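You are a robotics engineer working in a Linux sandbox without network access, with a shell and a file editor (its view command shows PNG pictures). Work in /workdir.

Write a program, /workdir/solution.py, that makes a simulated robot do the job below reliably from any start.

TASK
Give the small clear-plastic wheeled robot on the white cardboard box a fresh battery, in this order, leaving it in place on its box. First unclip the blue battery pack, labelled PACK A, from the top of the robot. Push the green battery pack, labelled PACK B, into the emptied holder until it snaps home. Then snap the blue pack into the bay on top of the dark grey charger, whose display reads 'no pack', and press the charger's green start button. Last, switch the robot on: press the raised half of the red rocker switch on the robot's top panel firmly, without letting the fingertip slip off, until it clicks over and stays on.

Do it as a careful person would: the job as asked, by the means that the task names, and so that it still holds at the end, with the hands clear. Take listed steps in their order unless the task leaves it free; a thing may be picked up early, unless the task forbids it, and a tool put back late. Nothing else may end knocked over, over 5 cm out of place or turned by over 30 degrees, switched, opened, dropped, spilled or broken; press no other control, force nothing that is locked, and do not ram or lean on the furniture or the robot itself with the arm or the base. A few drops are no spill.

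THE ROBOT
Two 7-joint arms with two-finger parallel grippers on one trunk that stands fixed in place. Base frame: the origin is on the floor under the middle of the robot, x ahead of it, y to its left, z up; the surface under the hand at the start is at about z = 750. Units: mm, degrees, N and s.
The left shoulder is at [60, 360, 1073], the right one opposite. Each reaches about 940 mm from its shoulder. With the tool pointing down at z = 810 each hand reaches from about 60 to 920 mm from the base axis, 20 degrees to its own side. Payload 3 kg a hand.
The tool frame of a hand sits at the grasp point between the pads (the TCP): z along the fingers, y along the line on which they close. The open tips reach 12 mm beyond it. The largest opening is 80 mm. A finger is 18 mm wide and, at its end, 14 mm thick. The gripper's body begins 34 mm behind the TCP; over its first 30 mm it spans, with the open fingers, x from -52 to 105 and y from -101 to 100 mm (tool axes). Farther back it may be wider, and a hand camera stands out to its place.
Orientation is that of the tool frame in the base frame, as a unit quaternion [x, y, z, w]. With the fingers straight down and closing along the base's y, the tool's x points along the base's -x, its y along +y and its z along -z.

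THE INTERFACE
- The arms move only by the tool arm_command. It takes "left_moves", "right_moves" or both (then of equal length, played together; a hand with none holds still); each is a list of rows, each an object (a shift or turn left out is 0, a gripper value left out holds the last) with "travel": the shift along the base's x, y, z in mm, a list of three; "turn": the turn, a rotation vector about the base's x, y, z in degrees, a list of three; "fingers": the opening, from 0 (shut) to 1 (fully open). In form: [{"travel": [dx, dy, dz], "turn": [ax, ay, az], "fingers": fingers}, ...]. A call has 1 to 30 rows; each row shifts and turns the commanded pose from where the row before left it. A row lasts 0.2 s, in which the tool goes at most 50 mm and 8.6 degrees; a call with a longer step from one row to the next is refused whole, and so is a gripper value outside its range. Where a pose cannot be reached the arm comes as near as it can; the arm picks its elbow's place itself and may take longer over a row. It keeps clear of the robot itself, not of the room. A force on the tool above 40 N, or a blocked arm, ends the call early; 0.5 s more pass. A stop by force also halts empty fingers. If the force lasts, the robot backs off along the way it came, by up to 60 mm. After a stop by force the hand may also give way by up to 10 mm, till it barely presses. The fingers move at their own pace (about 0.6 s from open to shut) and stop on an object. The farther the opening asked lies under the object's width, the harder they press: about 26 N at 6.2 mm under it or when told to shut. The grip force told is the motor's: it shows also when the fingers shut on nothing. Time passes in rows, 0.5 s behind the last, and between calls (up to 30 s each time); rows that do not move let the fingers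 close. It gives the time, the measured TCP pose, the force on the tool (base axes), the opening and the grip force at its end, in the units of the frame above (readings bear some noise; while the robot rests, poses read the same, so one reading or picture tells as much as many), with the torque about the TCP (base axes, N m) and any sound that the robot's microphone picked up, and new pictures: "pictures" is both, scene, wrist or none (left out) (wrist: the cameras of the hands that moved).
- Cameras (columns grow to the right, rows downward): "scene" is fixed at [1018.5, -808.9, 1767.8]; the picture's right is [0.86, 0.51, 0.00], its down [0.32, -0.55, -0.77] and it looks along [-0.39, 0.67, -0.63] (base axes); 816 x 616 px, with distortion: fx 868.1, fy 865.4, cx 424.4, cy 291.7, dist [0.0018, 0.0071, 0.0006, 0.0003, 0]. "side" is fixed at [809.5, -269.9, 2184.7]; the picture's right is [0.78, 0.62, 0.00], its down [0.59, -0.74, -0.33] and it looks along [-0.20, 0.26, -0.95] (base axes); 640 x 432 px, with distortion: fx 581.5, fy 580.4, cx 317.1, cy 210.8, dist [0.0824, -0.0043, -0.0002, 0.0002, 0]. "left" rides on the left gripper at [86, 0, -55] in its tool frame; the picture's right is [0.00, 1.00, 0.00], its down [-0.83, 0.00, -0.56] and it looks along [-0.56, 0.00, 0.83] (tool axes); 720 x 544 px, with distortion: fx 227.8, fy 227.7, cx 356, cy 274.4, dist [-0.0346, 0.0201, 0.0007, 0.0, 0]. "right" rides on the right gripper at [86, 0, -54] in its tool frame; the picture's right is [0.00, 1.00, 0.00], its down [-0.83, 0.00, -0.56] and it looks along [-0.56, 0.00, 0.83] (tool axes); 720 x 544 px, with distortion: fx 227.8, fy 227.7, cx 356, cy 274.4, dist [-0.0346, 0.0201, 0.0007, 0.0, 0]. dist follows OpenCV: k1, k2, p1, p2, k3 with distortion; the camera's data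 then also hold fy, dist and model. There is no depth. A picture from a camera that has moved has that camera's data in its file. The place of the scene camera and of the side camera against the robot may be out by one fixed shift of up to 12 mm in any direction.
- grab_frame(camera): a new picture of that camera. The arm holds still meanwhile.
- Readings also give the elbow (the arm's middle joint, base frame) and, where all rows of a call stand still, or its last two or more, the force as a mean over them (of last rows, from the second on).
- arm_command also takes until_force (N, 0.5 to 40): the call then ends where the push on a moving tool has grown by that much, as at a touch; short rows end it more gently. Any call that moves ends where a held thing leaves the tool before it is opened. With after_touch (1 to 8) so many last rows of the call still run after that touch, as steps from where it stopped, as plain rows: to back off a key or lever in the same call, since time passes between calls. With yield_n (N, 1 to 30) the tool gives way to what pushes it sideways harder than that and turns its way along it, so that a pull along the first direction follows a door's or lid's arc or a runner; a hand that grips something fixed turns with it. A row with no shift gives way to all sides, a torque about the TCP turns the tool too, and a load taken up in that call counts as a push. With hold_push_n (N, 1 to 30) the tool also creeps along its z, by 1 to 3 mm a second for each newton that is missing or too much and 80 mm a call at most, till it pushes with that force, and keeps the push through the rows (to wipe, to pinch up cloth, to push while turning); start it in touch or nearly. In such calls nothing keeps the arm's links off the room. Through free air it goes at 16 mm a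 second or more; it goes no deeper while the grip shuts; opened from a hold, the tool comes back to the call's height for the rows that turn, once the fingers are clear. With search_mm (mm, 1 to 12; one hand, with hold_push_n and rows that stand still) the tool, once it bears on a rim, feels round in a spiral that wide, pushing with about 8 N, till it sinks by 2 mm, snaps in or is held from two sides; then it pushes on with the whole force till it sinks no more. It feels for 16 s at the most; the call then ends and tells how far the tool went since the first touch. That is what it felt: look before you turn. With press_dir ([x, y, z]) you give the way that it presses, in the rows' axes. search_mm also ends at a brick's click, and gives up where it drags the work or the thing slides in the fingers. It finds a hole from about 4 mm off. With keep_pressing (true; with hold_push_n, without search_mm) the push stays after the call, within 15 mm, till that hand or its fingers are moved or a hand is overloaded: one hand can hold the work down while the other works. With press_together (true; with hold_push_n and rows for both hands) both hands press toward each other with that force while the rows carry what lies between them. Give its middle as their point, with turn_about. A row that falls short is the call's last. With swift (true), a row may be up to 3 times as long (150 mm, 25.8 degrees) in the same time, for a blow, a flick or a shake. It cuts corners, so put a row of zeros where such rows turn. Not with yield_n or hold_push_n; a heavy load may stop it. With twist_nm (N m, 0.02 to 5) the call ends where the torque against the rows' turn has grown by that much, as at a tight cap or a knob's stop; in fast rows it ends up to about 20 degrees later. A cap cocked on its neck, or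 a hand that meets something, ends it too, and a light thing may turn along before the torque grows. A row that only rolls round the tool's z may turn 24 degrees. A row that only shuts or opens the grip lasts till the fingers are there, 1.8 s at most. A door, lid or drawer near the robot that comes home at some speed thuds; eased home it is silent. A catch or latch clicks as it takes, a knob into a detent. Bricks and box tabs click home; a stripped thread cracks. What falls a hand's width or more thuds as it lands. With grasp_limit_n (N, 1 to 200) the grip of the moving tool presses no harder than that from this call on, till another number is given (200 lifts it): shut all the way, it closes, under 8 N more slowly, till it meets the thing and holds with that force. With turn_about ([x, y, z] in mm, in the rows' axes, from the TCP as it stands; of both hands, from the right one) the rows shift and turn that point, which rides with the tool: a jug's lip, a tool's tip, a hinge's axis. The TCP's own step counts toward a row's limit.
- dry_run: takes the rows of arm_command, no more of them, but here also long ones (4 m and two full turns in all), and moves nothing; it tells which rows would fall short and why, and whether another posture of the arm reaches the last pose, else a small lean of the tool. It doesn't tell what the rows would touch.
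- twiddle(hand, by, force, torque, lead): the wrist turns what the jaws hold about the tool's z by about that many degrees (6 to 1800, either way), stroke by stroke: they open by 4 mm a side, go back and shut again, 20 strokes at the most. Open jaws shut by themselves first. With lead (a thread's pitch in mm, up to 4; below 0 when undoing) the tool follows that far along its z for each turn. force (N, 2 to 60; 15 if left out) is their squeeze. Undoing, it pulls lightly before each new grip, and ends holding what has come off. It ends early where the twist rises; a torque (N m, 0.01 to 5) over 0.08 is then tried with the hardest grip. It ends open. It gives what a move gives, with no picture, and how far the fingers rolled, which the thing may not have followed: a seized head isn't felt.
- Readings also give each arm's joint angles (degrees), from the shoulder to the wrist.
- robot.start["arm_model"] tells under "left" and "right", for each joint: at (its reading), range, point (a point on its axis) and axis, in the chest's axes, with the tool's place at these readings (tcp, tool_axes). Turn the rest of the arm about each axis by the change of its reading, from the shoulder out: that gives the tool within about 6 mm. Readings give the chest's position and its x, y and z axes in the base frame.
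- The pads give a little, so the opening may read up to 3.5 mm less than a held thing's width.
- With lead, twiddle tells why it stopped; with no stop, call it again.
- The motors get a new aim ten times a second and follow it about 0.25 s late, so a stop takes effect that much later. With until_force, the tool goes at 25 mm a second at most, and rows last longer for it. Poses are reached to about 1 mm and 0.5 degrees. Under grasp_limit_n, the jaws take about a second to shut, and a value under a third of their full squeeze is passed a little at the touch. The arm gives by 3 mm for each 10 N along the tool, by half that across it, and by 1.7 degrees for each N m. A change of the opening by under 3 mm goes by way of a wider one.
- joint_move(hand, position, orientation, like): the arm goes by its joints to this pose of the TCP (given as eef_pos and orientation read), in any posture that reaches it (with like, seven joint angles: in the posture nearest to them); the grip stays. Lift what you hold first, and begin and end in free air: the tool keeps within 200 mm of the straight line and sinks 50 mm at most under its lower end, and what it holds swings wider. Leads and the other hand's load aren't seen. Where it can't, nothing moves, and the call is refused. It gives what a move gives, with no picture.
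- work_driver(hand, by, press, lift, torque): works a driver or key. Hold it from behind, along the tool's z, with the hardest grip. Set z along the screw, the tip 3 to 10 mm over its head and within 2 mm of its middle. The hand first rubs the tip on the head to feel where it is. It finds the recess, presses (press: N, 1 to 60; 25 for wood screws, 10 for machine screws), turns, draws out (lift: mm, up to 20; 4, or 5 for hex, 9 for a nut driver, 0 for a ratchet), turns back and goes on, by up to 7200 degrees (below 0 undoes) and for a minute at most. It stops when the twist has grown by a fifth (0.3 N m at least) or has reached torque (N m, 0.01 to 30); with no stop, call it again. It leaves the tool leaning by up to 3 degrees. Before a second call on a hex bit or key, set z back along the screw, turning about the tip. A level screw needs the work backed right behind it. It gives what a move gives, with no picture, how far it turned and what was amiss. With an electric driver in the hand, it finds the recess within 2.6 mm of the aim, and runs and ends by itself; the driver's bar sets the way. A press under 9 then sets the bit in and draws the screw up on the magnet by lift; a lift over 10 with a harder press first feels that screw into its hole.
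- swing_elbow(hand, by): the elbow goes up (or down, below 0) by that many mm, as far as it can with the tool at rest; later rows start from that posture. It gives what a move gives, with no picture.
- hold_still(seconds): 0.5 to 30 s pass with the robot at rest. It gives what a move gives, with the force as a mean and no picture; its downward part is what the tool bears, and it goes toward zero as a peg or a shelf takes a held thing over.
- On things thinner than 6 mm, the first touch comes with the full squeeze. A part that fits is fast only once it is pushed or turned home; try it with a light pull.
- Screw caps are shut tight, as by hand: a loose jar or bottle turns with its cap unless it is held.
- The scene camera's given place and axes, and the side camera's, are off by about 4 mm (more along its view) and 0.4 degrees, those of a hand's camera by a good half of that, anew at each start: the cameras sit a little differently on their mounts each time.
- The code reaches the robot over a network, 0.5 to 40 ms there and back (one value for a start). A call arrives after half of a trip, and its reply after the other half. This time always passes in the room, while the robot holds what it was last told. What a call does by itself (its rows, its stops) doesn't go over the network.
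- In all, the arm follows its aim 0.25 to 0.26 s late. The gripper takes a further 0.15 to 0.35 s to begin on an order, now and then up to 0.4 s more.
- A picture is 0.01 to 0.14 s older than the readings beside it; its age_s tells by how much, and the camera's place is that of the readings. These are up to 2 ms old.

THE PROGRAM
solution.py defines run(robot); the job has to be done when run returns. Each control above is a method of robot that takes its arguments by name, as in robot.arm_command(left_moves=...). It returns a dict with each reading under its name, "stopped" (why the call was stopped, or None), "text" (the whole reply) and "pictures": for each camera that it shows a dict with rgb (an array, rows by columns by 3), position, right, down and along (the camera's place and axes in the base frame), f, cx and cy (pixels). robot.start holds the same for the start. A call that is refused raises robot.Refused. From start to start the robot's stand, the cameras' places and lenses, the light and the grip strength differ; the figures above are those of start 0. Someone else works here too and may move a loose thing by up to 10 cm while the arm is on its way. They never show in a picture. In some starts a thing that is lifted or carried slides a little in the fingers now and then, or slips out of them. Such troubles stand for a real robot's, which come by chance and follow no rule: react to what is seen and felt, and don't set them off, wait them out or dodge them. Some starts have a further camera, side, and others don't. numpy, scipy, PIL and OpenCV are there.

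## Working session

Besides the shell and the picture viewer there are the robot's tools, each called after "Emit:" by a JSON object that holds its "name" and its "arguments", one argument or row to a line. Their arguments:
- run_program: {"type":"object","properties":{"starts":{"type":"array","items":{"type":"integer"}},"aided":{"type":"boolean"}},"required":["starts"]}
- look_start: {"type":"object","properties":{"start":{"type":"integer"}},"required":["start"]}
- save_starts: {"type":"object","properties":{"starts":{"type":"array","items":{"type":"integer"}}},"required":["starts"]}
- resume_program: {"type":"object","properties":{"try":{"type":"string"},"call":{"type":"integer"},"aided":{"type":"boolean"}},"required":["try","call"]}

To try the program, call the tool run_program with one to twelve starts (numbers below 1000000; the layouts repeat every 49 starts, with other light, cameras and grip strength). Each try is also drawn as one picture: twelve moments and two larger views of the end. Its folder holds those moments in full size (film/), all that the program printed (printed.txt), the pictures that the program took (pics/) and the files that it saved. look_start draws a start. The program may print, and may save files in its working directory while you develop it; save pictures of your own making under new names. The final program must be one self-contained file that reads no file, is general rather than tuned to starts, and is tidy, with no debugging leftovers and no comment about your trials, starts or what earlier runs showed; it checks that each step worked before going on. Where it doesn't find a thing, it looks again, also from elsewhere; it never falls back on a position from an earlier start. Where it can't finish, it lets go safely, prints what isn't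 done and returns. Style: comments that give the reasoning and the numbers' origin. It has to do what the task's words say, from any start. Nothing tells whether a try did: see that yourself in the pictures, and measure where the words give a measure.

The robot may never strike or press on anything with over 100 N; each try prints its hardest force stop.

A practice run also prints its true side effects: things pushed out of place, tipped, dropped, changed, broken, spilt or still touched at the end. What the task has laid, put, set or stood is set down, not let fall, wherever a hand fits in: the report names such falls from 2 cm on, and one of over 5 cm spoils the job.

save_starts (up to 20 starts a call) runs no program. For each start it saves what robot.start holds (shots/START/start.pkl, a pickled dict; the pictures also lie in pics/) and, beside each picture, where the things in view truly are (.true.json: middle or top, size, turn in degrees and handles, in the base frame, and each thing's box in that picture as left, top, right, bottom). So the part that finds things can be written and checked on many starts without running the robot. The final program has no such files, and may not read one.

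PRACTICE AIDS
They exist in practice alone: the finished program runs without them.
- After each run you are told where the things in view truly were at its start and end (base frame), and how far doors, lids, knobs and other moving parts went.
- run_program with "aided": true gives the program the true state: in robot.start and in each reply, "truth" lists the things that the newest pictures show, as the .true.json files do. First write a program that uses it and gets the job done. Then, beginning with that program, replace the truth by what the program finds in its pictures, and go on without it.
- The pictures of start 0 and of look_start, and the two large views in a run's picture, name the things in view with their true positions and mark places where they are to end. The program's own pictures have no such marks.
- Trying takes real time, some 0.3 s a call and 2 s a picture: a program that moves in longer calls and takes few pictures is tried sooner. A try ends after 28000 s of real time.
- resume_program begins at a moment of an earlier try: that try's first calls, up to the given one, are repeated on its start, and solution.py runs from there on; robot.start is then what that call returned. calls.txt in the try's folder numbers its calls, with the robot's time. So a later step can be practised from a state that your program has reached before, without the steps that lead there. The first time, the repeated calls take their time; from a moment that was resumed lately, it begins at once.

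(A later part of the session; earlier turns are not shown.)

```bash
cd /workdir; cat dev/p5_job.py
```

```text
# ------------------------------------------------------------------------------------- the job

# The tool's pose in a pack's frame. A pack is taken by its ends, 3 mm over its top: with the pack
# home, the fingertips are then 3 mm clear of the holder's end tabs.
GRIP = Pose((-4.0, 0.0, 16.0), hand_axes())
# Other leans, to get at a pack or to roll it over. Beyond 42 and -22 the hand's body or its
# camera would come within 10 mm of the table.
LEANS = (LEAN, 0.0, 42.0, -22.0)
HOVER = 60.0  # over the work: above the clutter on the table, with the whole thing in the picture
# Tool poses in a station's frame. A held pack hides what lies under it and behind it.
BEFORE_SEAT = (SEAT * GRIP).shifted((-90, 0, 70))  # the whole top shows beyond the pack
NEAR_SEAT = (SEAT * GRIP).shifted((-32, 0, 25))    # the camera is straight over the holder
OVER_CONTROLS = Pose((-60, 0, 85), hand_axes())  # the camera looks straight down on the display
# Points on the open fingers and on the hand's body, in the tool frame, from the task's figures.
FINGERS = np.vstack([corners((-9, 9), (-54, -40, 40, 54), (12, -6)), corners((-11, 11), (-70, 70), (-30,))])
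HAND = np.vstack([FINGERS, corners((-52, 25, 105), (-100, -50, 0, 50, 100), (-34, -64))])
ROBOT_RADIUS = 100.0  # with its wheels
ATTEMPTS = 6


def gap(pose, other):
    """The distance in mm and the angle in degrees between two poses."""
    return np.linalg.norm(pose.at - other.at), np.linalg.norm(turn_between(pose.axes, other.axes))


def close_to(pose, other, distance, angle):
    return np.all(np.less(gap(pose, other), (distance, angle)))


def convincing(quality, pose, expected):
    """A thing that is where it was expected may show less: a pack in a holder is partly black on black."""
    return quality > 0 and quality > SURE * (0.8 if close_to(pose, expected, 6, 6) else 1.0)


def landing(grip):
    """How well a pack in this grip can be laid down, as (rank, tipping angle), and the hand's lean for that.

    Let go, a pack tips onto the face that is under its middle. Label up ranks first, then a long side up.
    """
    def outcome(lean):
        up = (hand_axes(lean) @ grip.axes)[2]
        axis = np.argmax(np.abs(up) / PACK_HALF)
        tipping = np.degrees(np.arccos(min(abs(up[axis]), 1)))
        return (1, 3, 0 if up[2] > 0 else 2)[axis], round(tipping / 10) * 10

    lean = min(np.arange(min(LEANS), max(LEANS) + 1, 4), key=lambda lean: (outcome(lean), abs(lean - LEAN)))
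    return outcome(lean), lean


class Job:
    def __init__(self, robot):
        self.robot = robot
        self.state = dict(robot.start, sounds=[])
        self.left, self.right = self.arms = [Arm(robot, side, self.state) for side in ("left", "right")]
        self.places = {}          # where each thing was last seen
        self.overviews = []       # the views of the latest survey
        self.blocked = []         # places on the table that have proved not to be free
        self.failed_grasps = []   # tool poses at which the hand has met something
        self.idle_lettering = None

    def other(self, arm):
        return self.right if arm is self.left else self.left

    def middle(self, station):
        return self.places[station](MIDDLE[station])

    @property
    def table(self):
        return self.places[ROBOT].at[2] - HEIGHT[ROBOT] if ROBOT in self.places else TABLE_Z

    # ------------------------------------------------------------------------ getting about

    def from_robot(self, points):
        return np.linalg.norm((points - self.middle(ROBOT))[..., :2], axis=-1) if ROBOT in self.places else 0.0

    def aloft(self, pose):
        """The pose, raised if need be: over the clutter, and over the robot where the hand (130 mm) is near it."""
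        floors = self.table + np.array([HEIGHT[ROBOT], 0]) + 2 * PACK_HALF[2] + HOVER
        floor = np.interp(self.from_robot(pose.at) - ROBOT_RADIUS, (130, 190), floors)
        return pose.shifted(max(floor - pose.at[2], 0) * Z)

    def over(self, pose):
        return self.aloft(pose.shifted(HOVER * Z))

    def travel(self, arm, target):
        """Up, across and down, never lower than is safe; what lies lower is reached by feel."""
        if not close_to(arm.pose, self.aloft(target), 8, 5):
            arm.follow([arm.pose, *map(self.aloft, arm.line(target, step=35.0, spin=8.0))])

    def park(self, arm):
        """High in front of its own shoulder, out of the other arm's way."""
        target = Pose((450, 1.15 * arm.shoulder[1], TABLE_Z + 370), hand_axes())
        if not close_to(arm.pose, target, 20, 10):
            self.travel(arm, target)

    def go(self, arm, target):
        self.park(self.other(arm))
        self.travel(arm, target)

    # ------------------------------------------------------------------------ finding things

    def look(self, arm):
        """A view from the hand. A held pack, which may have slid, is measured anew and then hidden."""
        view = arm.look()
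        if arm.pack:
            guess = arm.pose * arm.grip
            quality, pose = fit(view, arm.pack, guess, ANY_WAY)
            if quality < 0.8:
                slides = [guess * Pose((x, 0, z), turn(Y, pitch)) for x, z, pitch in corners((-5, 0, 5), (-9, -4, 1), (-20, 0, 20))]
                quality, pose = best_fit(view, arm.pack, [guess] + slides, ANY_WAY)
            note("held", quality, arm.pose.inverse() * pose * GRIP)
            arm.grip_seen = quality > 0.65
            if arm.grip_seen:
                arm.grip = arm.pose.inverse() * pose
            view.hide((arm.pose * arm.grip)(arm.pack.box(2.0)))
        return view

    def measure(self, view, model, around, span, guesses=(), doubted=()):
        """The thing's best (quality, pose) within span of the place around, leaving out the doubted places."""
        def wanted(pose):
            return all(np.linalg.norm((pose.at - place)[:2]) > 30 for place in doubted)

        pixel = 1.5 if span < 200 else 3.0
        foot = np.array([*around[:2], self.table])
        if model in MIDDLE:
            poses = [pose for _, pose in match(view, model, foot + HEIGHT[model] * Z, span, pixel) if wanted(pose)]
            return best_fit(view, model, poses + list(guesses), UPRIGHT if span < 200 else FLAT)
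        tops = [self.middle(station) for station in MIDDLE if station in self.places]
        supports = [(foot, span)] + [(top, 90) for top in tops if np.linalg.norm((top - foot)[:2]) < span + 90]
        return find_pack(view, model, supports, pixel, list(guesses), wanted)

    def survey_views(self):
        """Views of the table from one place after another, each with the place that it looks at."""
        for arm, x, y in [(self.left, 600, 200), (self.right, 560, -200), (self.left, 740, 330),
                          (self.left, 420, 0), (self.right, 660, -50)]:
            self.go(arm, Pose((x, y, TABLE_Z + (420 if x < 650 else 340)), hand_axes()))
            view = self.look(arm)
            self.overviews.append(view)
            yield view, np.array([x + 60, y - 50])
        self.park(self.right)
        yield View(self.robot.grab_frame(camera="scene")["pictures"]["scene"]), np.array([700, 100])

    def survey(self, models, doubted=()):
        missing = list(models)
        self.overviews = []
        for view, around in self.survey_views():
            for model in list(missing):
                quality, pose = self.measure(view, model, around, 520, doubted=doubted)
                note("survey", model.name, quality, pose)
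                if quality > SURE:
                    self.places[model] = pose
                    missing.remove(model)
            if not missing:
                return
        raise Trouble(f"{missing[0].name} is not to be seen")

    def approach(self, model, stance):
        """Goes to stance(the thing's pose), an (arm, tool pose), until the thing is seen to be there.

        It may have been moved by 100 mm, so each look searches 140 mm round its last place.
        """
        doubted = []
        for attempt in range(ATTEMPTS):
            guess = self.places[model]
            arm, target = stance(guess)
            self.go(arm, target)
            view = self.look(arm)
            quality, pose = self.measure(view, model, guess.at, 140, [guess])
            note("approach", model.name, quality, pose)
            if not convincing(quality, pose, guess):
                doubted += [guess.at] if attempt else []
                self.survey([model], doubted)
                continue
            self.places[model] = pose
            if gap(pose, guess)[0] < 15 and (gap(pose, guess)[1] < 10 or pose.tilt > 10):
                return view
        raise Trouble(f"{model.name} does not show clearly")

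    def visit(self, arm, station, stance):
        """Approaches a tool pose given in the station's frame."""
        return self.approach(station, lambda pose: (arm, pose * stance))

    def locate(self, arm, pack):
        """Approaches a pack from above, if possible as this arm would take it."""
        def stance(pose):
            for hand, heading in itertools.product((arm, self.other(arm)), (pose.heading * (pose.tilt < 15), 0)):
                target = self.over(Pose(pose.at, turn(Z, heading)) * GRIP)
                if hand.reaches(target):
                    return hand, target
            raise Trouble(f"{pack.name} is out of reach")

        self.approach(pack, stance)
        return self.places[pack]

    def free_spots(self, pack):
        """Places on the bare table that both hands reach, the roomy ones between robot and charger first."""
        between = (self.places[ROBOT].at + self.places[CHARGER].at) / 2
        plane, pixel = Pose((560, between[1], self.table)), 4.0
        bare = False
        for view in self.overviews:
            rgb, seen = view.rectify(plane, 320, 320, pixel)
            bare = bare | seen & (np.linalg.norm(features(rgb)[..., 1:], axis=-1) < 0.35) & (rgb.mean(-1) > 0.72)
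        room = pixel * cv2.distanceTransform(np.pad(bare, 1).astype(np.uint8), cv2.DIST_L2, 5)[1:-1, 1:-1]
        rows, columns = np.indices(room.shape)
        spots = plane(pixel * np.stack([columns - columns.mean(), rows - rows.mean(), 0 * rows], -1))

        def distance(place):
            return np.linalg.norm((spots - place)[..., :2], axis=-1)

        # The hand is 200 mm wide, and the robot's clear plates and white box look like the table.
        others = [self.places[model].at for model in (PACK_A, PACK_B) if model is not pack] + self.blocked
        for place, keep in [(self.middle(ROBOT), 230), (self.middle(CHARGER), 170)] + [(place, 130) for place in others]:
            room[distance(place) < keep] = 0
        worth = np.where(room > 45, np.minimum(room, 100) - 0.15 * distance(between), -np.inf)
        while np.isfinite(worth.max()):
            spot = spots[np.unravel_index(np.argmax(worth), worth.shape)]
            worth[distance(spot) < 40] = -np.inf
            if all(arm.reaches(GRIP.shifted(spot + 30 * X)) for arm in self.arms):
                yield spot

    # ------------------------------------------------------------------------ handling packs

    def has_room(self, tool, pack):
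        """Whether the open hand at this pose is clear of the robot, the charger and the other pack."""
        hand = tool(HAND)
        if np.any((self.from_robot(hand) < ROBOT_RADIUS) & (hand[:, 2] < self.places[ROBOT].at[2])):
            return False
        for model in CHARGER, PACK_B if pack is PACK_A else PACK_A:
            middle, half = model.body[:2]
            if np.all(np.abs((self.places[model].inverse() * tool)(FINGERS) - middle) < half + 3, axis=1).any():
                return False
        return True

    def grasps(self, arm, pack):
        """Ways to take a pack: (arm, tool pose, the pack's width between the fingers), the best first.

        The best is that after which the pack lies best; for a pack label up, this arm's plain grip.
        """
        pose = self.places[pack]
        ways = [(((0, 0), -1), arm, pose * GRIP, 2 * PACK_HALF[1])] if pose.tilt < 15 else []
        level_axes = np.argsort(np.abs(pose.axes[2]))[:2]
        for hand, axis, sign, lean in itertools.product((arm, self.other(arm)), level_axes, (1, -1), LEANS):
            across = sign * pose.axes[:, axis]
            up = unit(Z - across[2] * across)
            frame = Pose(pose.at, np.c_[np.cross(across, up), across, up])
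            tool = frame * Pose((0, 0, half_height(frame.axes.T @ pose.axes) - 3), hand_axes(lean))
            ways.append(((landing(tool.inverse() * pose)[0], LEANS.index(lean)), hand, tool, 2 * PACK_HALF[axis]))
        for _, hand, tool, width in sorted(ways, key=lambda way: way[0]):
            tried = any(close_to(tool, failed, 12, 30) for failed in self.failed_grasps)
            if not tried and self.has_room(tool, pack) and hand.reaches(tool) and hand.reaches(self.over(tool)):
                yield hand, tool, width

    def lower(self, arm, target, force):
        """Down to target, feeling its way. Tells whether it got there."""
        if arm.feel(target.at + 14 * Z - arm.pose.at, force, step=5.0):
            return False
        arm.settle(target.shifted(14 * Z))
        arm.feel(-14 * Z, force, step=3.0)
        return arm.pose.at[2] < target.at[2] + 3

    def take(self, arm, pack):
        """Takes the pack from where it lies, with this arm if it can. Returns the arm that has it."""
        pose = self.locate(arm, pack)
        hand, tool, width = next(self.grasps(arm, pack), (None, None, None))
        if hand is None:
            self.failed_grasps = []
            raise Trouble(f"neither hand can get at {pack.name}")
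        note("take", hand.side, pose.inverse() * tool * GRIP.inverse(), width)
        self.go(hand, self.over(tool))
        hand.follow([hand.pose, self.over(tool)])
        if not self.lower(hand, tool, force=5.0):
            self.failed_grasps.append(tool)
            raise Trouble(f"the hand has met something on the way to {pack.name}")
        hand.shut()
        hand.pack, hand.grip, hand.width = pack, hand.pose.inverse() * pose, width
        if not hand.holds():
            hand.open()
            raise Trouble(f"the fingers have missed {pack.name}")
        hand.rise(24, step=3.0)  # slowly: a holder lets go at about 10 N
        hand.rise(HOVER - 24)
        self.look(hand)
        return hand

    def set_down(self, arm):
        """Lays the held pack on a free place, turned as nearly as the wrist allows like the holders."""
        pack, lean = arm.pack, landing(arm.grip)[1]
        spots = list(itertools.islice(self.free_spots(pack), 1 if self.plain_grip(arm) else 12))
        attitude = Pose(axes=hand_axes(lean) @ arm.grip.axes)
        for heading, spot in itertools.product((0, 40, -40, 90, -90, attitude.heading), spots):
            axes = turn(Z, heading - attitude.heading) @ attitude.axes
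            place = Pose(spot + half_height(axes) * Z, axes)
            target = place * arm.grip.inverse()
            if arm.reaches(target) and arm.reaches(self.over(target)):
                break
        else:
            raise Trouble(f"there is no free place for {pack.name}")
        note("spot", target * arm.grip, lean)
        self.go(arm, self.over(target))
        self.look(arm)

        def height():
            pose = arm.pose * arm.grip
            return pose.at[2] - half_height(pose.axes) - self.table

        touched = arm.feel((8 - height()) * Z, force=4.0, step=5.0) or arm.feel(-20 * Z, force=3.0)
        if not touched or height() > 15:
            self.blocked.append(spot)
            raise Trouble(f"{pack.name} has not come down on the table")
        self.release(arm, place)

    def release(self, arm, place):
        self.places[arm.pack] = place
        arm.open()
        arm.rise(HOVER)

    @staticmethod
    def plain_grip(arm):
        """Whether the pack sits in the fingers well enough to go into a holder."""
        return arm.grip_seen and close_to(arm.grip, GRIP.inverse(), 5, 7)

    def fetch(self, arm, pack):
        """Gets the pack into this arm's plain grip; one that lies badly is first moved, turned or rolled."""
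        for _ in range(ATTEMPTS):
            hand = self.take(arm, pack)
            if hand is arm and self.plain_grip(arm):
                return
            self.set_down(hand)
        raise Trouble(f"{pack.name} can't be brought into a good grip")

    @staticmethod
    def centre(arm, target):
        """Lowers the held pack between the tabs to 3 mm over its seat, until it is within 1 mm of the middle.

        A catch takes only within about 2 mm, and every move of the hand strays by about 0.7 mm.
        """
        height = TAB_HEIGHT + 4
        for _ in range(2 * ATTEMPTS):
            arm.settle(target.shifted(height * Z))
            arm.feel((3 - height) * Z, force=5.0)
            miss = arm.pose.at - target.at
            note("centre", np.round(miss, 1))
            if miss[2] < TAB_HEIGHT - 3 and np.hypot(*miss[:2]) < 1:
                return True
            height = max(miss[2], 4) + 4
        return False

    def push_in(self, arm, station):
        """Pushes the held pack into the station's holder, up to three times if it does not snap, and lets go."""
        pushes = 0
        for _ in range(ATTEMPTS):
            self.visit(arm, station, BEFORE_SEAT)
            guess = self.places[station]
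            # Holder and pack are measured in one close picture, so that the camera's errors cancel.
            arm.follow([arm.pose, guess * NEAR_SEAT])
            quality, pose = fit(self.look(arm), CLOSE_UP[station], guess, FLAT)
            note("close", quality, pose, guess.inverse() * pose)
            if not self.plain_grip(arm):
                raise Trouble(f"{arm.pack.name} has slid in the fingers")
            if quality < SURE or not close_to(pose, guess, 5, 3):
                continue
            self.places[station] = pose
            target = pose * SEAT * arm.grip.inverse()
            arm.follow([arm.pose, target.shifted(20 * Z)])
            if self.centre(arm, target):
                arm.feel(-22 * Z, force=18.0)  # over the catch, which takes about 10 N, and firmly home
                note("in2", self.state["sounds"], (pose * SEAT).inverse() * arm.pose * arm.grip)
                pushes += 1
                if self.snapped() or pushes == 3:
                    self.release(arm, pose * SEAT)
                    return
            arm.rise(20)
        raise Trouble(f"{arm.pack.name} does not go into {station.name}")

    def poise(self, arm, point, heading, lean=LEAN):
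        """Brings the shut fingertips 5 mm over a point. A leaning tip touches with its rear edge."""
        tip = np.array([-9.0 if lean else 0.0, 0.0, 12.0])
        target = Pose(point, turn(Z, heading) @ hand_axes(lean)) * Pose(-tip)
        self.go(arm, self.over(target))
        arm.shut()
        arm.settle(target.shifted(5 * Z))

    @staticmethod
    def withdraw(arm):
        """Straight up, so that the fingertip slides on nothing."""
        arm.rise(HOVER)
        arm.open()

    def sits(self, arm, pack, seat):
        """Whether the pack is seen to lie on its seat. The robot shifts by up to 2 mm on its box."""
        self.go(arm, self.over(seat * GRIP))
        quality, pose = fit(self.look(arm), pack, seat)
        note("seated", self.state["sounds"], seat.inverse() * pose, quality)
        return convincing(quality, pose, seat) and close_to(pose, seat, 6, 6)

    def snapped(self):
        """A catch snaps as it takes and pops as it lets go."""
        return [sound for sound in self.state["sounds"] if sound in ("snap", "pop")][-1:] == ["snap"]

    def press_home(self, arm, seat):
        """A push with the fingertips, for a pack that lies in its holder but not all the way down."""
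        self.poise(arm, seat((PACK_HALF + 4) * Z), seat.heading)
        arm.feel(-28 * Z, force=20.0, step=1.5)
        self.withdraw(arm)

    def install(self, arm, pack, station):
        self.fetch(arm, pack)
        self.state["sounds"] = []
        self.push_in(arm, station)
        seat = self.places[station] * SEAT
        if not self.snapped() and self.sits(arm, pack, seat):
            self.press_home(arm, seat)  # with the pack deep in the fingers, they land on the tabs first
        if not self.snapped() or not self.sits(arm, pack, seat):
            raise Trouble(f"{pack.name} has not snapped home in {station.name}")

    def lettering(self, arm, station, screen):
        """The height in mm of what is lit on a station's display."""
        view = self.visit(arm, station, OVER_CONTROLS)
        low, high = screen.min(0), screen.max(0)
        rgb, _ = view.rectify(self.places[station] * Pose((low + high) / 2), *((high - low)[:2] / 2 - 1), 0.25)
        lit = (rgb[..., 1] > 0.7) & (rgb[..., 1] > 1.1 * rgb[..., 0])
        note("lettering", 0.25 * np.sum(lit.mean(0) > 0.1))
        return 0.25 * np.sum(lit.mean(0) > 0.1)

    # ------------------------------------------------------------------------ the steps

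    def find_things(self):
        self.survey([ROBOT, CHARGER, PACK_B])
        self.visit(self.left, ROBOT, OVER_CONTROLS)
        self.places[PACK_A] = self.places[ROBOT] * SEAT

    def unclip_old_pack(self):
        """Only the left hand reaches the robot, so it lays pack A on the table to be free for pack B."""
        if self.places[PACK_A].at[2] > self.table + 60 or self.locate(self.left, PACK_A).at[2] > self.table + 60:
            self.set_down(self.take(self.left, PACK_A))

    def fit_fresh_pack(self):
        self.install(self.left, PACK_B, ROBOT)

    def fit_old_pack(self):
        self.install(self.right, PACK_A, CHARGER)

    def start_charger(self):
        """The button toggles, so the display decides: "85 % +" is set a sixth smaller than "80 %"."""
        arm = self.right
        height = self.lettering(arm, CHARGER, CHARGER_SCREEN)
        self.idle_lettering = self.idle_lettering or height
        if height >= 0.92 * self.idle_lettering:
            # A light touch, then a steady push that just takes the button down; it clicks at 1.5 N.
            # A stop at a force, or a hard push, makes the finger bounce, and each bounce switches.
            self.poise(arm, self.places[CHARGER](START_BUTTON), self.places[CHARGER].heading, lean=0.0)
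            arm.feel(-9 * Z, force=1.0, step=0.5)
            arm.command([{"travel": [0, 0, 0]}] * 8, hold_push_n=3.3)
            self.withdraw(arm)
            height = self.lettering(arm, CHARGER, CHARGER_SCREEN)
        if not 0 < height < 0.92 * self.idle_lettering:
            raise Trouble("the charger's display does not show charging")

    def switch_on(self):
        arm = self.left
        self.visit(arm, ROBOT, OVER_CONTROLS)
        self.poise(arm, self.places[ROBOT](ROCKER_RAISED_HALF), self.places[ROBOT].heading)
        arm.feel(-24 * Z, force=10.0, step=1.0)  # it clicks over at about 3 N
        self.withdraw(arm)
        if self.lettering(arm, ROBOT, ROBOT_SCREEN) < 3:
            self.press_home(arm, self.places[ROBOT] * SEAT)  # the pack may be just off its contacts
            raise Trouble("the robot's display has stayed dark")

    def clear_away(self):
        for arm in self.arms:
            self.park(arm)

    # ------------------------------------------------------------------------ after trouble

    def free_hands(self):
        """Lays down what is held, notes where a lost pack was last, and opens the fingers."""
        for arm in self.arms:
            if arm.holds():
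                self.set_down(arm)
            elif arm.pack:
                self.places[arm.pack] = Pose((arm.pose * arm.grip).at)
                arm.pack = None
            if arm.read("grip_width") < 75:
                arm.rise(20)
                arm.open()

    def attempt(self, step):
        """Tries a step several times, but not on after a second knock: the way is then really barred."""
        knocks = 0
        for _ in range(ATTEMPTS):
            try:
                self.free_hands()
                step()
                return True
            except (Trouble, self.robot.Refused) as trouble:
                print(f"Trouble: {trouble}.")
                knocks += isinstance(trouble, Knock)
                if knocks == 2:
                    break
        return False

    def let_go(self):
        """The last resort: a pack that is still held is lowered where it is, until it rests."""
        for arm in self.arms:
            if arm.holds():
                arm.pack = None
                if arm.feel((self.table - arm.pose.at[2]) * Z, force=4.0, step=4.0):
                    arm.open()
        self.attempt(self.clear_away)


def run(robot):
    job = Job(robot)
    steps = [(job.find_things, "finding the robot, the charger and pack B"),
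             (job.unclip_old_pack, "unclipping pack A"),
             (job.fit_fresh_pack, "snapping pack B into the robot"),
             (job.fit_old_pack, "snapping pack A into the charger"),
             (job.start_charger, "starting the charger"),
             (job.switch_on, "switching the robot on"),
             (job.clear_away, "taking the hands clear")]
    while steps and job.attempt(steps[0][0]):
        steps.pop(0)
    if steps:
        if not job.attempt(job.clear_away):
            job.let_go()
        print("Not done: " + "; ".join(name for _, name in steps) + ".")
    else:
        print("Done: pack B is in the robot, pack A is charging and the robot is on.")
```

```bash
cd /workdir; cat dev/p1_geom.py dev/p2_models.py
```

```text
import itertools
import re

import cv2
import numpy as np
from scipy.spatial.transform import Rotation

X, Y, Z = np.eye(3)
TABLE_Z = 750.0  # "about" in the task; it only seeds the searches, the close looks measure heights


# ------------------------------------------------------------------------------------ geometry

def turn(axis, degrees):
    return Rotation.from_rotvec(np.asarray(axis, float) * degrees, degrees=True).as_matrix()


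def turn_between(start, end):
    """The rotation vector (degrees, base axes) that takes one set of axes to the other."""
    return Rotation.from_matrix(end @ start.T).as_rotvec(degrees=True)


def unit(vectors):
    return vectors / (np.linalg.norm(vectors, axis=-1, keepdims=True) + 1e-9)


def corners(*spans):
    return np.array(list(itertools.product(*spans)), float)


class Pose:
    """A frame: its origin and its axes (as columns). Calling it maps points out of the frame."""

    def __init__(self, at=(0, 0, 0), axes=np.eye(3)):
        self.at = np.array(at, float)
        self.axes = np.array(axes, float)

    def __call__(self, points):
        return np.asarray(points, float) @ self.axes.T + self.at

    def __mul__(self, other):
        return Pose(self(other.at), self.axes @ other.axes)

    def inverse(self):
        return Pose(-self.at @ self.axes, self.axes.T)

    def shifted(self, by):
        return Pose(self.at + by, self.axes)

    @property
    def heading(self):
        """How far the frame's y axis is turned about the vertical, in degrees."""
        return np.degrees(np.arctan2(-self.axes[0, 1], self.axes[1, 1]))

    @property
    def tilt(self):
        """The angle between the frame's z axis and the vertical, in degrees."""
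        return np.degrees(np.arccos(np.clip(self.axes[2, 2], -1, 1)))


# ---------------------------------------------------------------------- what the things look like
# Each thing is a rounded box, flat coloured patches, or both. Sizes (mm) are measured in rectified
# close-ups; colours are RGB relative to the white table top. In every frame z is up, the print
# reads along -y, and so the contacts of packs and holders lie toward -y.

def rect(x0, x1, y0, y1, z):
    return np.array([(x0, y0, z), (x1, y0, z), (x1, y1, z), (x0, y1, z)], float)


def disc(x, y, radius, z):
    angles = np.radians(np.arange(0, 360, 30))
    return np.c_[x + radius * np.cos(angles), y + radius * np.sin(angles), np.full(12, z)]


class Model:
    """body is (middle, half sizes, edge radius, colour); patches are (outline, colour, sharp).

    Patches are listed from the lowest up. Only those with a sharp outline are used to measure.
    """

    def __init__(self, name, patches, body=None):
        self.name, self.patches, self.body = name, patches, body
        rows = []
        for number, (outline, colour, sharp) in enumerate(patches):
            if not sharp:
                continue
            for start, end in zip(outline, np.roll(outline, -1, axis=0)):
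                along = unit(end - start)
                out = np.cross(along, Z)
                for point in self.spread(start, end):
                    covered = self.paint_at(point - out)[0] != number
                    beside, other = self.paint_at(point + 1.5 * out)
                    contrast = np.subtract(other, colour)
                    # The rim of a body is taken from its silhouette instead.
                    on_rim = body is not None and beside == -2
                    if not covered and not on_rim and np.linalg.norm(contrast) > 0.15:
                        rows.append((point, along, out, contrast))
        self.patch_edges = rows

    @staticmethod
    def spread(start, end):
        """Points about 3 mm apart along an edge, clear of its corners."""
        count = max(1, round(np.linalg.norm(end - start) / 3))
        return start + np.outer((np.arange(count) + 0.5) / count, end - start)

    def paint_at(self, point):
        """The layer (patch number, -1 body, -2 surroundings) and colour seen from above."""
        for number, (outline, colour, _) in reversed(list(enumerate(self.patches))):
            if cv2.pointPolygonTest(np.float32(outline[:, :2]), tuple(point[:2]), False) >= 0:
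                return number, colour
        if self.body and np.all(np.abs(point - self.body[0])[:2] <= self.body[1][:2]):
            return -1, self.body[3]
        return -2, WHITE

    def rim_step(self, point):
        """A vivid rim is told by its hue, which fades against white and black alike."""
        colour = self.paint_at(0.9 * point)[1] if point[2] > self.body[0][2] else self.body[3]
        hue = np.subtract(colour, np.mean(colour))
        return -hue if np.linalg.norm(hue) > 0.2 else np.subtract(WHITE, colour)

    def box(self, margin=0.0):
        middle, half = self.body[:2]
        return middle + corners(*[(-size - margin, size + margin) for size in half])

    def edges(self, eye):
        """Points, directions, outward directions and colour steps of the edges seen from eye."""
        rows = list(self.patch_edges) if eye[2] > 0.25 * np.linalg.norm(eye) else []
        if self.body:
            middle, half, radius, colour = self.body
            core = np.subtract(half, radius)
            for axis, (i, j) in enumerate([(1, 2), (0, 2), (0, 1)]):
                along = np.eye(3)[axis]
                for side_i, side_j in corners((-1, 1), (-1, 1)):
                    offset = np.zeros(3)
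                    offset[[i, j]] = side_i * core[i], side_j * core[j]
                    # The silhouette grazes the rounding at right angles to the line of sight.
                    sight = unit((eye - middle - offset) * (1 - along))
                    for out in np.cross(along, sight), np.cross(sight, along):
                        if out[i] * side_i > 0 and out[j] * side_j > 0:
                            line = middle + offset + radius * out
                            for point in self.spread(line - core[axis] * along, line + core[axis] * along):
                                rows.append((point, along, out, self.rim_step(point)))
        return [np.array(column) for column in zip(*rows)]

    def template(self, rest, pixel):
        """The view from above in the attitude rest: picture, its middle's (x, y), its height."""
        shapes = [(self.box() @ rest.T, self.body[3])] if self.body else []
        if rest[2, 2] > 0.9:
            shapes += [(outline @ rest.T, colour) for outline, colour, _ in self.patches]
        points = np.vstack([shape for shape, _ in shapes])
        middle = (points.min(0) + points.max(0))[:2] / 2
        size = np.ceil((np.ptp(points, axis=0)[:2] + 12) / pixel).astype(int)
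        fine = 6  # painted six times finer, so that edges fall between pixels
        canvas = np.ones((size[1] * fine, size[0] * fine, 3), np.float32)
        for shape, colour in shapes:
            outline = ((shape[:, :2] - middle) / pixel + size / 2) * fine
            cv2.fillConvexPoly(canvas, cv2.convexHull(np.int32(outline)), tuple(map(float, colour)))
        height = shapes[0][0][:, 2].max()
        return cv2.resize(canvas, tuple(size), interpolation=cv2.INTER_AREA), middle, height


WHITE = (1.0, 1.0, 1.0)
BLACK = (0.24, 0.24, 0.24)
GOLD = (1.0, 0.85, 0.45)
PACK_GREEN = (0.27, 0.66, 0.36)
PACK_BLUE = (0.20, 0.42, 0.85)
PACK_HALF = np.array([17.0, 36.0, 13.0])


def pack_model(name, colour):
    """Blur eats into a dark thing on a bright ground, so the body is drawn 0.2 mm under its size."""
    lettering, top = np.add(colour, WHITE) / 2, PACK_HALF[2]
    label = [(rect(-16.5, -6.9, -35.5, 35.5, top), BLACK, True),
             (rect(3.2, 14.2, -16.2, 16.4, top), lettering * 1.1, True),
             (rect(-5.2, 0.0, -21.0, 32.0, top), lettering * 0.9, False)]
    return Model(name, label, (np.zeros(3), PACK_HALF - 0.2, 3.0, colour))


# The frames of the robot and of the charger have their origin on the plate of the holder, in its
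# middle. The robot is known by its panel alone, which looks the same whatever is in the holder.
SEAT = Pose(PACK_HALF[2] * Z)
ROBOT_SCREEN = rect(-46.0, -31.5, -38.0, 12.0, 5.0)
# Where the rocker is pressed: 3 mm off its middle line, so that the shut fingers (28 mm wide)
# keep clear of the roller button beside it.
ROCKER_RAISED_HALF = np.array([-72.5, 37.0, 10.5])
PANEL = [(rect(-86.0, -26.0, -47.9, 47.9, 0.0), (0.13, 0.34, 0.23), True),
         (ROBOT_SCREEN, (0.03, 0.06, 0.03), False),
         (disc(-67.0, -32.0, 9.5, 10.0), BLACK, False),                     # speed dial
         (disc(-38.0, 30.0, 5.9, 7.0), WHITE, True),                        # zero button
         (disc(-70.0, 14.0, 5.9, 7.0), (0.90, 0.72, 0.20), True),           # roller button
         (disc(-70.0, -6.0, 5.9, 7.0), (0.20, 0.40, 0.80), True),           # kick button
         (rect(-75.4, -56.2, 28.5, 39.5, 8.3), (0.75, 0.20, 0.20), True)]   # rocker

CONTACTS = [(rect(5.0, 11.0, -29.0, -23.0, 0.0), GOLD, True), (rect(-11.0, -5.0, -29.0, -23.0, 0.0), GOLD, True)]
TAB_HEIGHT = 11.0
HOLDER_PLATE = [(rect(-17.9, 17.9, -39.9, 39.9, 0.0), BLACK, True), *CONTACTS,
                (rect(-11.0, 11.0, 37.5, 40.0, TAB_HEIGHT), BLACK, False),  # the end tabs
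                (rect(-11.0, 11.0, -40.0, -37.5, TAB_HEIGHT), BLACK, False)]

CHARGER_SCREEN = rect(-65.0, -43.0, -18.0, 48.0, -2.0)
START_BUTTON = np.array([-53.0, -39.0, 4.0])
CHARGER_BODY = (np.array([-23.6, 0.0, -20.0]), np.array([52.5, 60.0, 17.0]), 3.0, (0.26, 0.32, 0.36))
CHARGER_TOP = [(CHARGER_SCREEN, (0.15, 0.40, 0.20), False),
               (disc(*START_BUTTON[:2], 8.0, START_BUTTON[2]), (0.26, 0.68, 0.38), True),
               (rect(-17.9, 17.9, -41.2, 41.2, -1.0), BLACK, False),        # bay
               *CONTACTS]

PACK_A = pack_model("pack A", PACK_BLUE)
PACK_B = pack_model("pack B", PACK_GREEN)
ROBOT = Model("the robot", PANEL)
CHARGER = Model("the charger", CHARGER_TOP, CHARGER_BODY)
CLOSE_UP = {ROBOT: Model("the empty holder", HOLDER_PLATE), CHARGER: CHARGER}
HEIGHT = {ROBOT: 167.0, CHARGER: 37.0}                    # of the holder's plate above the table
MIDDLE = {ROBOT: (-43.0, 0.0, 0.0), CHARGER: (-24.0, 0.0, 0.0)}  # of the top, from the holder


class Fingertips:
    """The outline of the two black pads, fully open, in the tool frame."""

    @staticmethod
    def edges(_eye):
        lines = [((9, 40.0, 9.25), (9, 47.5, 9.25), Z), ((9, 49.25, 7.5), (9, 49.3, -4), Y),
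                 ((7, 48.1, -6.1), (-7, 48.1, -6.1), Y), ((-9, 41.5, -5.35), (-9, 47.0, -5.35), -Z)]
        rows = []
        for line, side in itertools.product(lines, (-1, 1)):
            start, end, out = np.array(line) * [1, side, 1]
            rows += [(point, unit(end - start), out, np.full(3, 0.4)) for point in np.linspace(start, end, 6)]
        return [np.array(column) for column in zip(*rows)]
```

```bash
cd /workdir; cat dev/p3_vision.py dev/p4_arm.py
```

```text
# -------------------------------------------------------------------------------------- vision

class View:
    """A picture with its camera, its colours divided by those of the table."""

    def __init__(self, picture, place=None):
        self.place = np.array(picture["position"] if place is None else place, float)
        self.axes = np.array([picture["right"], picture["down"], picture["along"]], float)
        self.focus = np.array([picture["f"], picture.get("fy", picture["f"])])
        self.centre = np.array([picture["cx"], picture["cy"]])
        self.distortion = np.array(picture.get("dist", np.zeros(5)), float)
        rgb = cv2.GaussianBlur(picture["rgb"].astype(np.float32), (0, 0), 0.6)
        # The table fills most of every picture and is the brighter part of it.
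        pixels = rgb[::4, ::4].reshape(-1, 3)
        brightness = pixels.sum(1)
        low, high = np.percentile(brightness, [55, 90])
        self.rgb = rgb / np.median(pixels[(brightness >= low) & (brightness <= high)], axis=0)
        self.clear = np.ones(rgb.shape[:2], np.float32)

    def project(self, points):
        local = (np.asarray(points, float) - self.place) @ self.axes.T
        # Clipped well outside the picture, where the lens formula no longer holds.
        x, y = np.moveaxis(np.clip(local[..., :2] / np.maximum(local[..., 2:], 1e-3), -3, 3), -1, 0)
        k1, k2, p1, p2, k3 = self.distortion
        r2 = x * x + y * y
        gain = np.maximum(1 + r2 * (k1 + r2 * (k2 + r2 * k3)), 0.5)
        bent = [x * gain + 2 * p1 * x * y + p2 * (r2 + 2 * x * x),
                y * gain + 2 * p2 * x * y + p1 * (r2 + 2 * y * y)]
        return self.centre + self.focus * np.stack(bent, -1)

    def hide(self, points):
        """Ignore what lies behind the convex body with these corners."""
        cv2.fillConvexPoly(self.clear, cv2.convexHull(np.int32(self.project(points))), 0.0)

    def sample(self, pixels):
        """The colours at a grid of pixels, and whether each is in the picture and not hidden."""
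        pixels = pixels.astype(np.float32)
        return (cv2.remap(self.rgb, pixels, None, cv2.INTER_LINEAR),
                cv2.remap(self.clear, pixels, None, cv2.INTER_LINEAR) > 0.99)

    def rectify(self, pose, half_x, half_y, pixel):
        """The x-y plane of pose as seen from straight above: columns along x, rows along y."""
        xs, ys = (pixel * np.arange(-round(half / pixel), round(half / pixel) + 1) for half in (half_x, half_y))
        grid = np.stack(np.broadcast_arrays(xs, ys[:, None], 0.0), -1)
        return self.sample(self.project(pose(grid)))


def features(rgb):
    """Brightness and two hues. The hues count double: most of the clutter is grey or black."""
    return cv2.transform(np.minimum(rgb, 1.2), np.array([[1 / 3, 1 / 3, 1 / 3], [-2, 2, 0], [-1, -1, 2]]))


def match(view, model, around, span, pixel, rest=np.eye(3), headings=range(0, 360, 10)):
    """Where the model's origin, at the height of around and within span of it, fits the view.

    Returns (correlation, pose) of the best few places, best first.
    """
    template, middle, height = model.template(rest, pixel)
    template = cv2.GaussianBlur(features(template), (0, 0), 0.7)
    plane = Pose(around + height * Z)
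    half = span + np.hypot(*middle) + pixel * max(template.shape[:2]) / 2
    rgb, seen = view.rectify(plane, half, half, pixel)
    rgb[~seen] = WHITE
    flat = features(rgb)
    side = len(flat)
    centre = (side - 1) / 2
    # A correlation ignores contrast, so on the bare table it would follow noise and shadows;
    # a faint chequer pattern, which no template resembles, gives that a floor.
    chequer = 0.1 * (np.indices((side, side)).sum(0) % 2)[..., None].astype(np.float32)
    found = []
    for heading in headings:
        spin = cv2.getRotationMatrix2D((centre, centre), float(heading), 1)
        turned = cv2.warpAffine(flat, spin, (side, side), borderValue=(1, 0, 0))
        scores = cv2.matchTemplate(turned + chequer, template, cv2.TM_CCOEFF_NORMED)
        for _ in range(3):
            _, score, _, corner = cv2.minMaxLoc(scores)
            cv2.circle(scores, corner, int(30 / pixel), -1, -1)
            offset = (corner + (np.array(template.shape[1::-1]) - 1) / 2 - centre) * pixel - middle
            axes = turn(Z, heading)
            if np.hypot(*offset) <= span:
                found.append((score, Pose(around + axes @ [*offset, 0], axes @ rest)))
    return strongest(found)


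def strongest(found, count=4, apart=30):
    """The best of these (score, pose) pairs that are at different places."""
    kept = []
    for score, pose in sorted(found, key=lambda pair: -pair[0]):
        if len(kept) < count and all(np.linalg.norm((pose.at - other.at)[:2]) > apart for _, other in kept):
            kept.append((score, pose))
    return kept


def find_edges(view, model, pose, reach):
    """Search across each edge of the model, up to reach pixels, for its step in colour.

    Returns the edge points (model frame), the pixels found, the edges' normals in the picture,
    and each step's size as a share of the expected one. Hidden points are left out.
    """
    points, along, out, contrast = model.edges(pose.inverse()(view.place))
    pixels = view.project(pose(points))
    tangent = unit(view.project(pose(points + along)) - pixels)
    normal = tangent[:, ::-1] * [1, -1]
    normal *= np.sign(np.sum(normal * (view.project(pose(points + out)) - pixels), 1))[:, None]
    steps = np.arange(-reach - 1.5, reach + 1.6, 0.25)
    across = pixels[:, None] + steps[:, None] * normal[:, None]
    samples = [view.sample(across + side * tangent[:, None]) for side in (-1.2, 0, 1.2)]
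    profile = np.einsum("nsc,nc->ns", np.mean([rgb for rgb, _ in samples], 0), contrast)
    rise = (profile[:, 10:] - profile[:, :-10]) / np.sum(contrast ** 2, 1)[:, None]
    steps = steps[5:-5]
    # The nearer of two like steps wins; a parabola through the peak gives the fraction.
    peak = 1 + np.argmax((rise * np.exp(-0.35 * (steps / reach) ** 2))[:, 1:-1], 1)
    before, top, after = (rise[np.arange(len(peak)), peak + k] for k in (-1, 0, 1))
    fraction = np.clip(0.5 * (before - after) / np.minimum(before - 2 * top + after, -1e-9), -1, 1)
    found = pixels + (steps[peak] + 0.25 * fraction)[:, None] * normal
    seen = samples[1][1][:, np.abs(np.arange(profile.shape[1]) - profile.shape[1] // 2) <= 8].all(1)
    return points[seen], found[seen], normal[seen], top[seen]


def plainness(view, pose):
    """The share of a pack's image that shows no print where a plain face should be.

    A pack is nearly square in section, so its outline alone does not tell which face is up.
    """
    eye = pose.inverse()(view.place)
    areas = np.maximum(np.abs(eye) / PACK_HALF - 1, 1e-6)  # of the three faces in view, in proportion
    marked = np.zeros(3)
    for axis in range(2 if eye[2] > 0 else 3):
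        spans = [np.linspace(4 - half, half - 4, 9) for half in PACK_HALF]
        spans[axis] = [np.sign(eye[axis]) * PACK_HALF[axis]]
        rgb, seen = view.sample(view.project(pose(corners(*spans)))[None])
        if seen.any():
            brightness = rgb[seen].mean(-1)
            marked[axis] = np.mean(np.abs(brightness - np.median(brightness)) > 0.1)
    return 1 - marked @ areas / areas.sum()


# The ways in which a fit may move a thing: three shifts, then three turns (base axes).
ANY_WAY = np.eye(6)
UPRIGHT = ANY_WAY[[0, 1, 2, 5]]
FLAT = ANY_WAY[[0, 1, 5]]  # for a known height: a small or far thing's size in a picture tells it poorly

# The share of its edges that a thing must show: look-alikes reach about 0.6, the thing itself 0.8 and more.
SURE = 0.7


def fit(view, model, pose, ways=UPRIGHT, reaches=(8, 6, 4, 3, 2, 2)):
    """Move the model until its edges lie on those in the view (Gauss-Newton, robust weights).

    Returns (quality, pose); quality is the share of visible edge points met within a pixel.
    """
    def moved(amounts):
        change = amounts @ ways
        return Pose(pose.at + change[:3], turn(change[3:], 1) @ pose.axes)

    def misses(amounts):
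        return np.sum((view.project(moved(amounts)(points)) - found) * normal, 1)

    still = np.zeros(len(ways))
    for reach in reaches:
        points, found, normal, step = find_edges(view, model, pose, reach)
        distinct = step > 0.12
        if distinct.sum() < 20:
            return 0.0, pose
        miss = misses(still)
        slopes = np.stack([(misses(0.01 * way) - miss) / 0.01 for way in np.eye(len(ways))], 1)
        amounts = still
        for _ in range(8):
            weights = distinct / (1 + ((miss + slopes @ amounts) / (0.3 * reach)) ** 2) ** 2
            normal_matrix = slopes.T @ (weights[:, None] * slopes) + 0.02 * np.eye(len(ways))
            amounts = -np.linalg.solve(normal_matrix, slopes.T @ (weights * miss))
        miss = misses(amounts)
        pose = moved(amounts)
    quality = np.mean(distinct & (np.abs(miss) < 1))
    return quality * (plainness(view, pose) if model in (PACK_A, PACK_B) else 1.0), pose


def best_fit(view, model, poses, ways=UPRIGHT):
    return max((fit(view, model, pose, ways) for pose in poses), key=lambda pair: pair[0], default=(0.0, None))


def face_label(view, pose):
    """Of the four ways a pack can lie in one outline, the one that puts its label where it shows."""
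    def evidence(trial):
        eye = trial.inverse()(view.place)
        if unit(eye - PACK_HALF * Z)[2] < 0.15:
            return 0.12  # a label that shows has some 0.4 of contrast, a plain face none
        lines = corners((-12.0, 9.0), np.linspace(-14, 14, 9), PACK_HALF[2:]).reshape(2, -1, 3)
        stripe, lettering = view.sample(view.project(trial(lines)))[0].mean((1, 2))
        return lettering - stripe

    return max((pose * Pose(axes=turn(axis, 180)) for axis in (0 * X, X, Y, Z)), key=evidence)


def half_height(axes):
    """How far a pack in this attitude reaches above and below its middle."""
    return np.abs(axes[2]) @ PACK_HALF


def find_pack(view, pack, supports, pixel, guesses, wanted):
    """A pack's best (quality, pose) on these supports, each a point on a surface and a span round it.

    Label up is tried first. Only a pack that has fallen lies on another face, or aslant. Standing
    on end comes last, as that small outline can also fit a part of a pack that is lying.
    """
    def candidates(rest):
        return [pose for point, span in supports
                for _, pose in match(view, pack, point + half_height(rest) * Z, span, pixel, rest)[:2] if wanted(pose)]

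    def fallen(*rests):
        return [face_label(view, pose) for rest in rests for pose in candidates(rest)]

    def best():
        return max(found, key=lambda pair: pair[0])

    upright = [pose * Pose(axes=turn(Z, heading)) for pose in candidates(np.eye(3)) for heading in (0, 180)]
    found = [best_fit(view, pack, upright + guesses, FLAT)]
    if best()[0] < 0.76:
        lying = fallen(turn(Y, 90), turn(Y, 180))
        found.append(best_fit(view, pack, lying, FLAT))
        if best()[0] < 0.85 and pixel < 2:
            found.append(best_fit(view, pack, upright + guesses + lying, ANY_WAY))
    if best()[0] < SURE:
        found.append(best_fit(view, pack, fallen(turn(X, 90)), FLAT))
    return best()

# ---------------------------------------------------------------------------------------- arms

class Trouble(Exception):
    """Something has not gone as it should; the step is begun again from a fresh look."""


class Knock(Trouble):
    """The arm has met something in what was taken for free air."""


# The fingers lean outward. That is what lets the left arm reach the robot at the far side of the
# table, and it turns the hand's camera (34 degrees off the fingers) almost straight down.
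LEAN = 26.0


def hand_axes(lean=LEAN):
    """Fingers down, closing along y, the camera on the +x side."""
    return turn(Y, -lean) @ turn(X, 180)


class Arm:
    """One arm with its hand and camera. Both arms share the newest reading, in the dict state."""

    def __init__(self, robot, side, state):
        self.robot, self.side, self.state = robot, side, state
        self.pack = None   # what the hand holds,
        self.grip = None   # its pose in the tool frame,
        self.width = None  # its width between the fingers,
        self.grip_seen = False  # and whether the last look has confirmed that pose
        self.mount = None  # the camera's place from the TCP, in the camera's axes
        self.mount_quality = 0.0
        model = robot.start["arm_model"][side]
        self.shoulder = np.add(model["point"][0], state["chest position"])
        self.wrist_middle = np.mean(model["range"][6])
        self.wrist_sense = -np.sign(np.dot(model["axis"][6], model["tool_axes"][2]))

    def read(self, name):
        return np.array(self.state[f"{self.side}_{name}"], float)

    @property
    def pose(self):
        return Pose(self.read("eef_pos"), Rotation.from_quat(self.read("orientation")).as_matrix())

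    def command(self, rows, **options):
        """Plays the rows and returns why they were stopped, or None."""
        for first in range(0, len(rows), 30):
            try:
                reply = self.robot.arm_command(**{f"{self.side}_moves": rows[first:first + 30]}, **options)
            except self.robot.Refused as refusal:
                # The arm may have moved all the same, so the readings are taken afresh.
                reply = dict(self.robot.hold_still(seconds=0.5), stopped=str(refusal))
            self.state.update(reply)
            for line in reply["text"].splitlines():
                if line.startswith("heard"):
                    self.state["sounds"] += re.findall(r"[a-z]+", line)[1:]
            if reply["stopped"]:
                return reply["stopped"]
        return None

    def line(self, target, step=50.0, spin=25.0):
        """Poses on the straight way to target, turning the way that spares the last joint."""
        start = self.pose
        swing = np.diff([np.degrees(np.arctan2(*(pose.at - self.shoulder)[1::-1])) for pose in (start, target)])[0]
        wrist = self.read("joint angles")[6]
        neutral = swing + self.wrist_sense * (self.wrist_middle - wrist)
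        yaw = neutral + (target.heading - start.heading - neutral + 180) % 360 - 180
        rest = turn_between(turn(Z, yaw) @ start.axes, target.axes)
        count = int(max(np.linalg.norm(target.at - start.at) / step, (abs(yaw) + np.linalg.norm(rest)) / spin)) + 1
        return [Pose(start.at + share * (target.at - start.at), turn(rest, share) @ turn(Z, share * yaw) @ start.axes)
                for share in np.linspace(0, 1, count + 1)]

    @staticmethod
    def rows(poses, step=np.inf, spin=np.inf):
        rows = []
        for start, end in zip(poses, poses[1:]):
            shift, rotation = end.at - start.at, turn_between(start.axes, end.axes)
            count = int(max(np.linalg.norm(shift) / step, np.linalg.norm(rotation) / spin)) + 1
            rows += [{"travel": list(shift / count), "turn": list(rotation / count)}] * count
        return rows

    def reaches(self, target):
        rows = self.rows(self.line(target, step=150.0, spin=60.0))
        text = self.robot.dry_run(**{f"{self.side}_moves": rows})["text"]
        if "other arm" in text:  # which will make way; a hand that points down is 90 mm short of the full 940
            return np.linalg.norm(target.at - self.shoulder) < 850
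        return "fall short" not in text

    def follow(self, poses, step=40.0):
        """Moves through free air. The rows count from the measured pose, which takes out the sag."""
        stopped = self.command(self.rows(poses, step, spin=8.0))
        self.check_hold()
        if stopped:
            raise Knock(stopped)
        if np.linalg.norm(self.pose.at - poses[-1].at) > 12:
            raise Trouble(f"the {self.side} hand has fallen short")

    def settle(self, target):
        """Goes to a near pose, correcting until it is met within 0.4 mm and half a degree."""
        for _ in range(4):
            self.follow([self.pose, target], step=15.0)
            pose = self.pose
            if np.linalg.norm(pose.at - target.at) < 0.4 and np.linalg.norm(turn_between(pose.axes, target.axes)) < 0.5:
                return
        if np.linalg.norm(pose.at - target.at) > 2:
            raise Trouble(f"the {self.side} hand has fallen short")

    def feel(self, shift, force, step=2.0):
        """Moves slowly until the push has grown by force; tells whether it has."""
        end = self.pose.shifted(shift)
        stopped = self.command(self.rows([self.pose, end], step), until_force=force)
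        if not stopped and np.linalg.norm(self.pose.at - end.at) > 2:
            # A stop takes the load off by itself; without one the arm stays sprung against the work.
            self.command(self.rows([end, self.pose], 10.0))
        self.check_hold()
        return bool(stopped)

    def rise(self, by, step=15.0):
        self.follow([self.pose, self.pose.shifted(by * Z)], step)

    def open(self):
        self.pack = None
        self.command([{"fingers": 1.0}])

    def shut(self):
        self.command([{"fingers": 0.0}])

    def holds(self):
        """The pads give by up to 3.5 mm, and the reading bears some noise."""
        return self.pack is not None and abs(self.read("grip_width") - self.width) < 5

    def check_hold(self):
        if self.pack and not self.holds():
            raise Trouble(f"{self.pack.name} is not between the fingers")

    def calibrate(self, picture):
        """The camera sits some mm off its given place. The open fingertips in its picture tell where."""
        view, tool = View(picture), self.pose
        quality, seen = max((fit(view, Fingertips, tool.shifted(guess @ view.axes), ANY_WAY[:3], (6, 4, 2, 2))
                             for guess in corners((-4, 0, 4), (-2, 2), (-4, 4))), key=lambda pair: pair[0])
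        if self.mount is None or quality > self.mount_quality:
            self.mount_quality = quality
            self.mount = view.axes @ (view.place - (seen.at if quality > 0.7 else tool.at))

    def look(self):
        """A picture from the hand at rest, with the hand itself hidden."""
        stopped = self.command([{}], pictures="wrist")
        self.check_hold()
        if stopped:
            raise Trouble(stopped)
        picture, tool, half = self.state["pictures"][self.side], self.pose, self.read("grip_width") / 2
        if self.mount is None or (self.mount_quality < 0.95 and half > 39.5):
            self.calibrate(picture)
        view = View(picture)
        view.place = tool.at + self.mount @ view.axes
        for side in (-1, 1):
            view.hide(tool(corners((-10, 10), (side * (half - 0.5), side * (half + 15)), (-7, 10))))  # pad
            view.hide(tool(corners((-11, 11), (side * (half + 7), side * (half + 35)), (-45, -6))))   # finger
        view.clear[int(view.project(tool([25, 0, -34]))[1]):] = 0                                     # body
        return view
```

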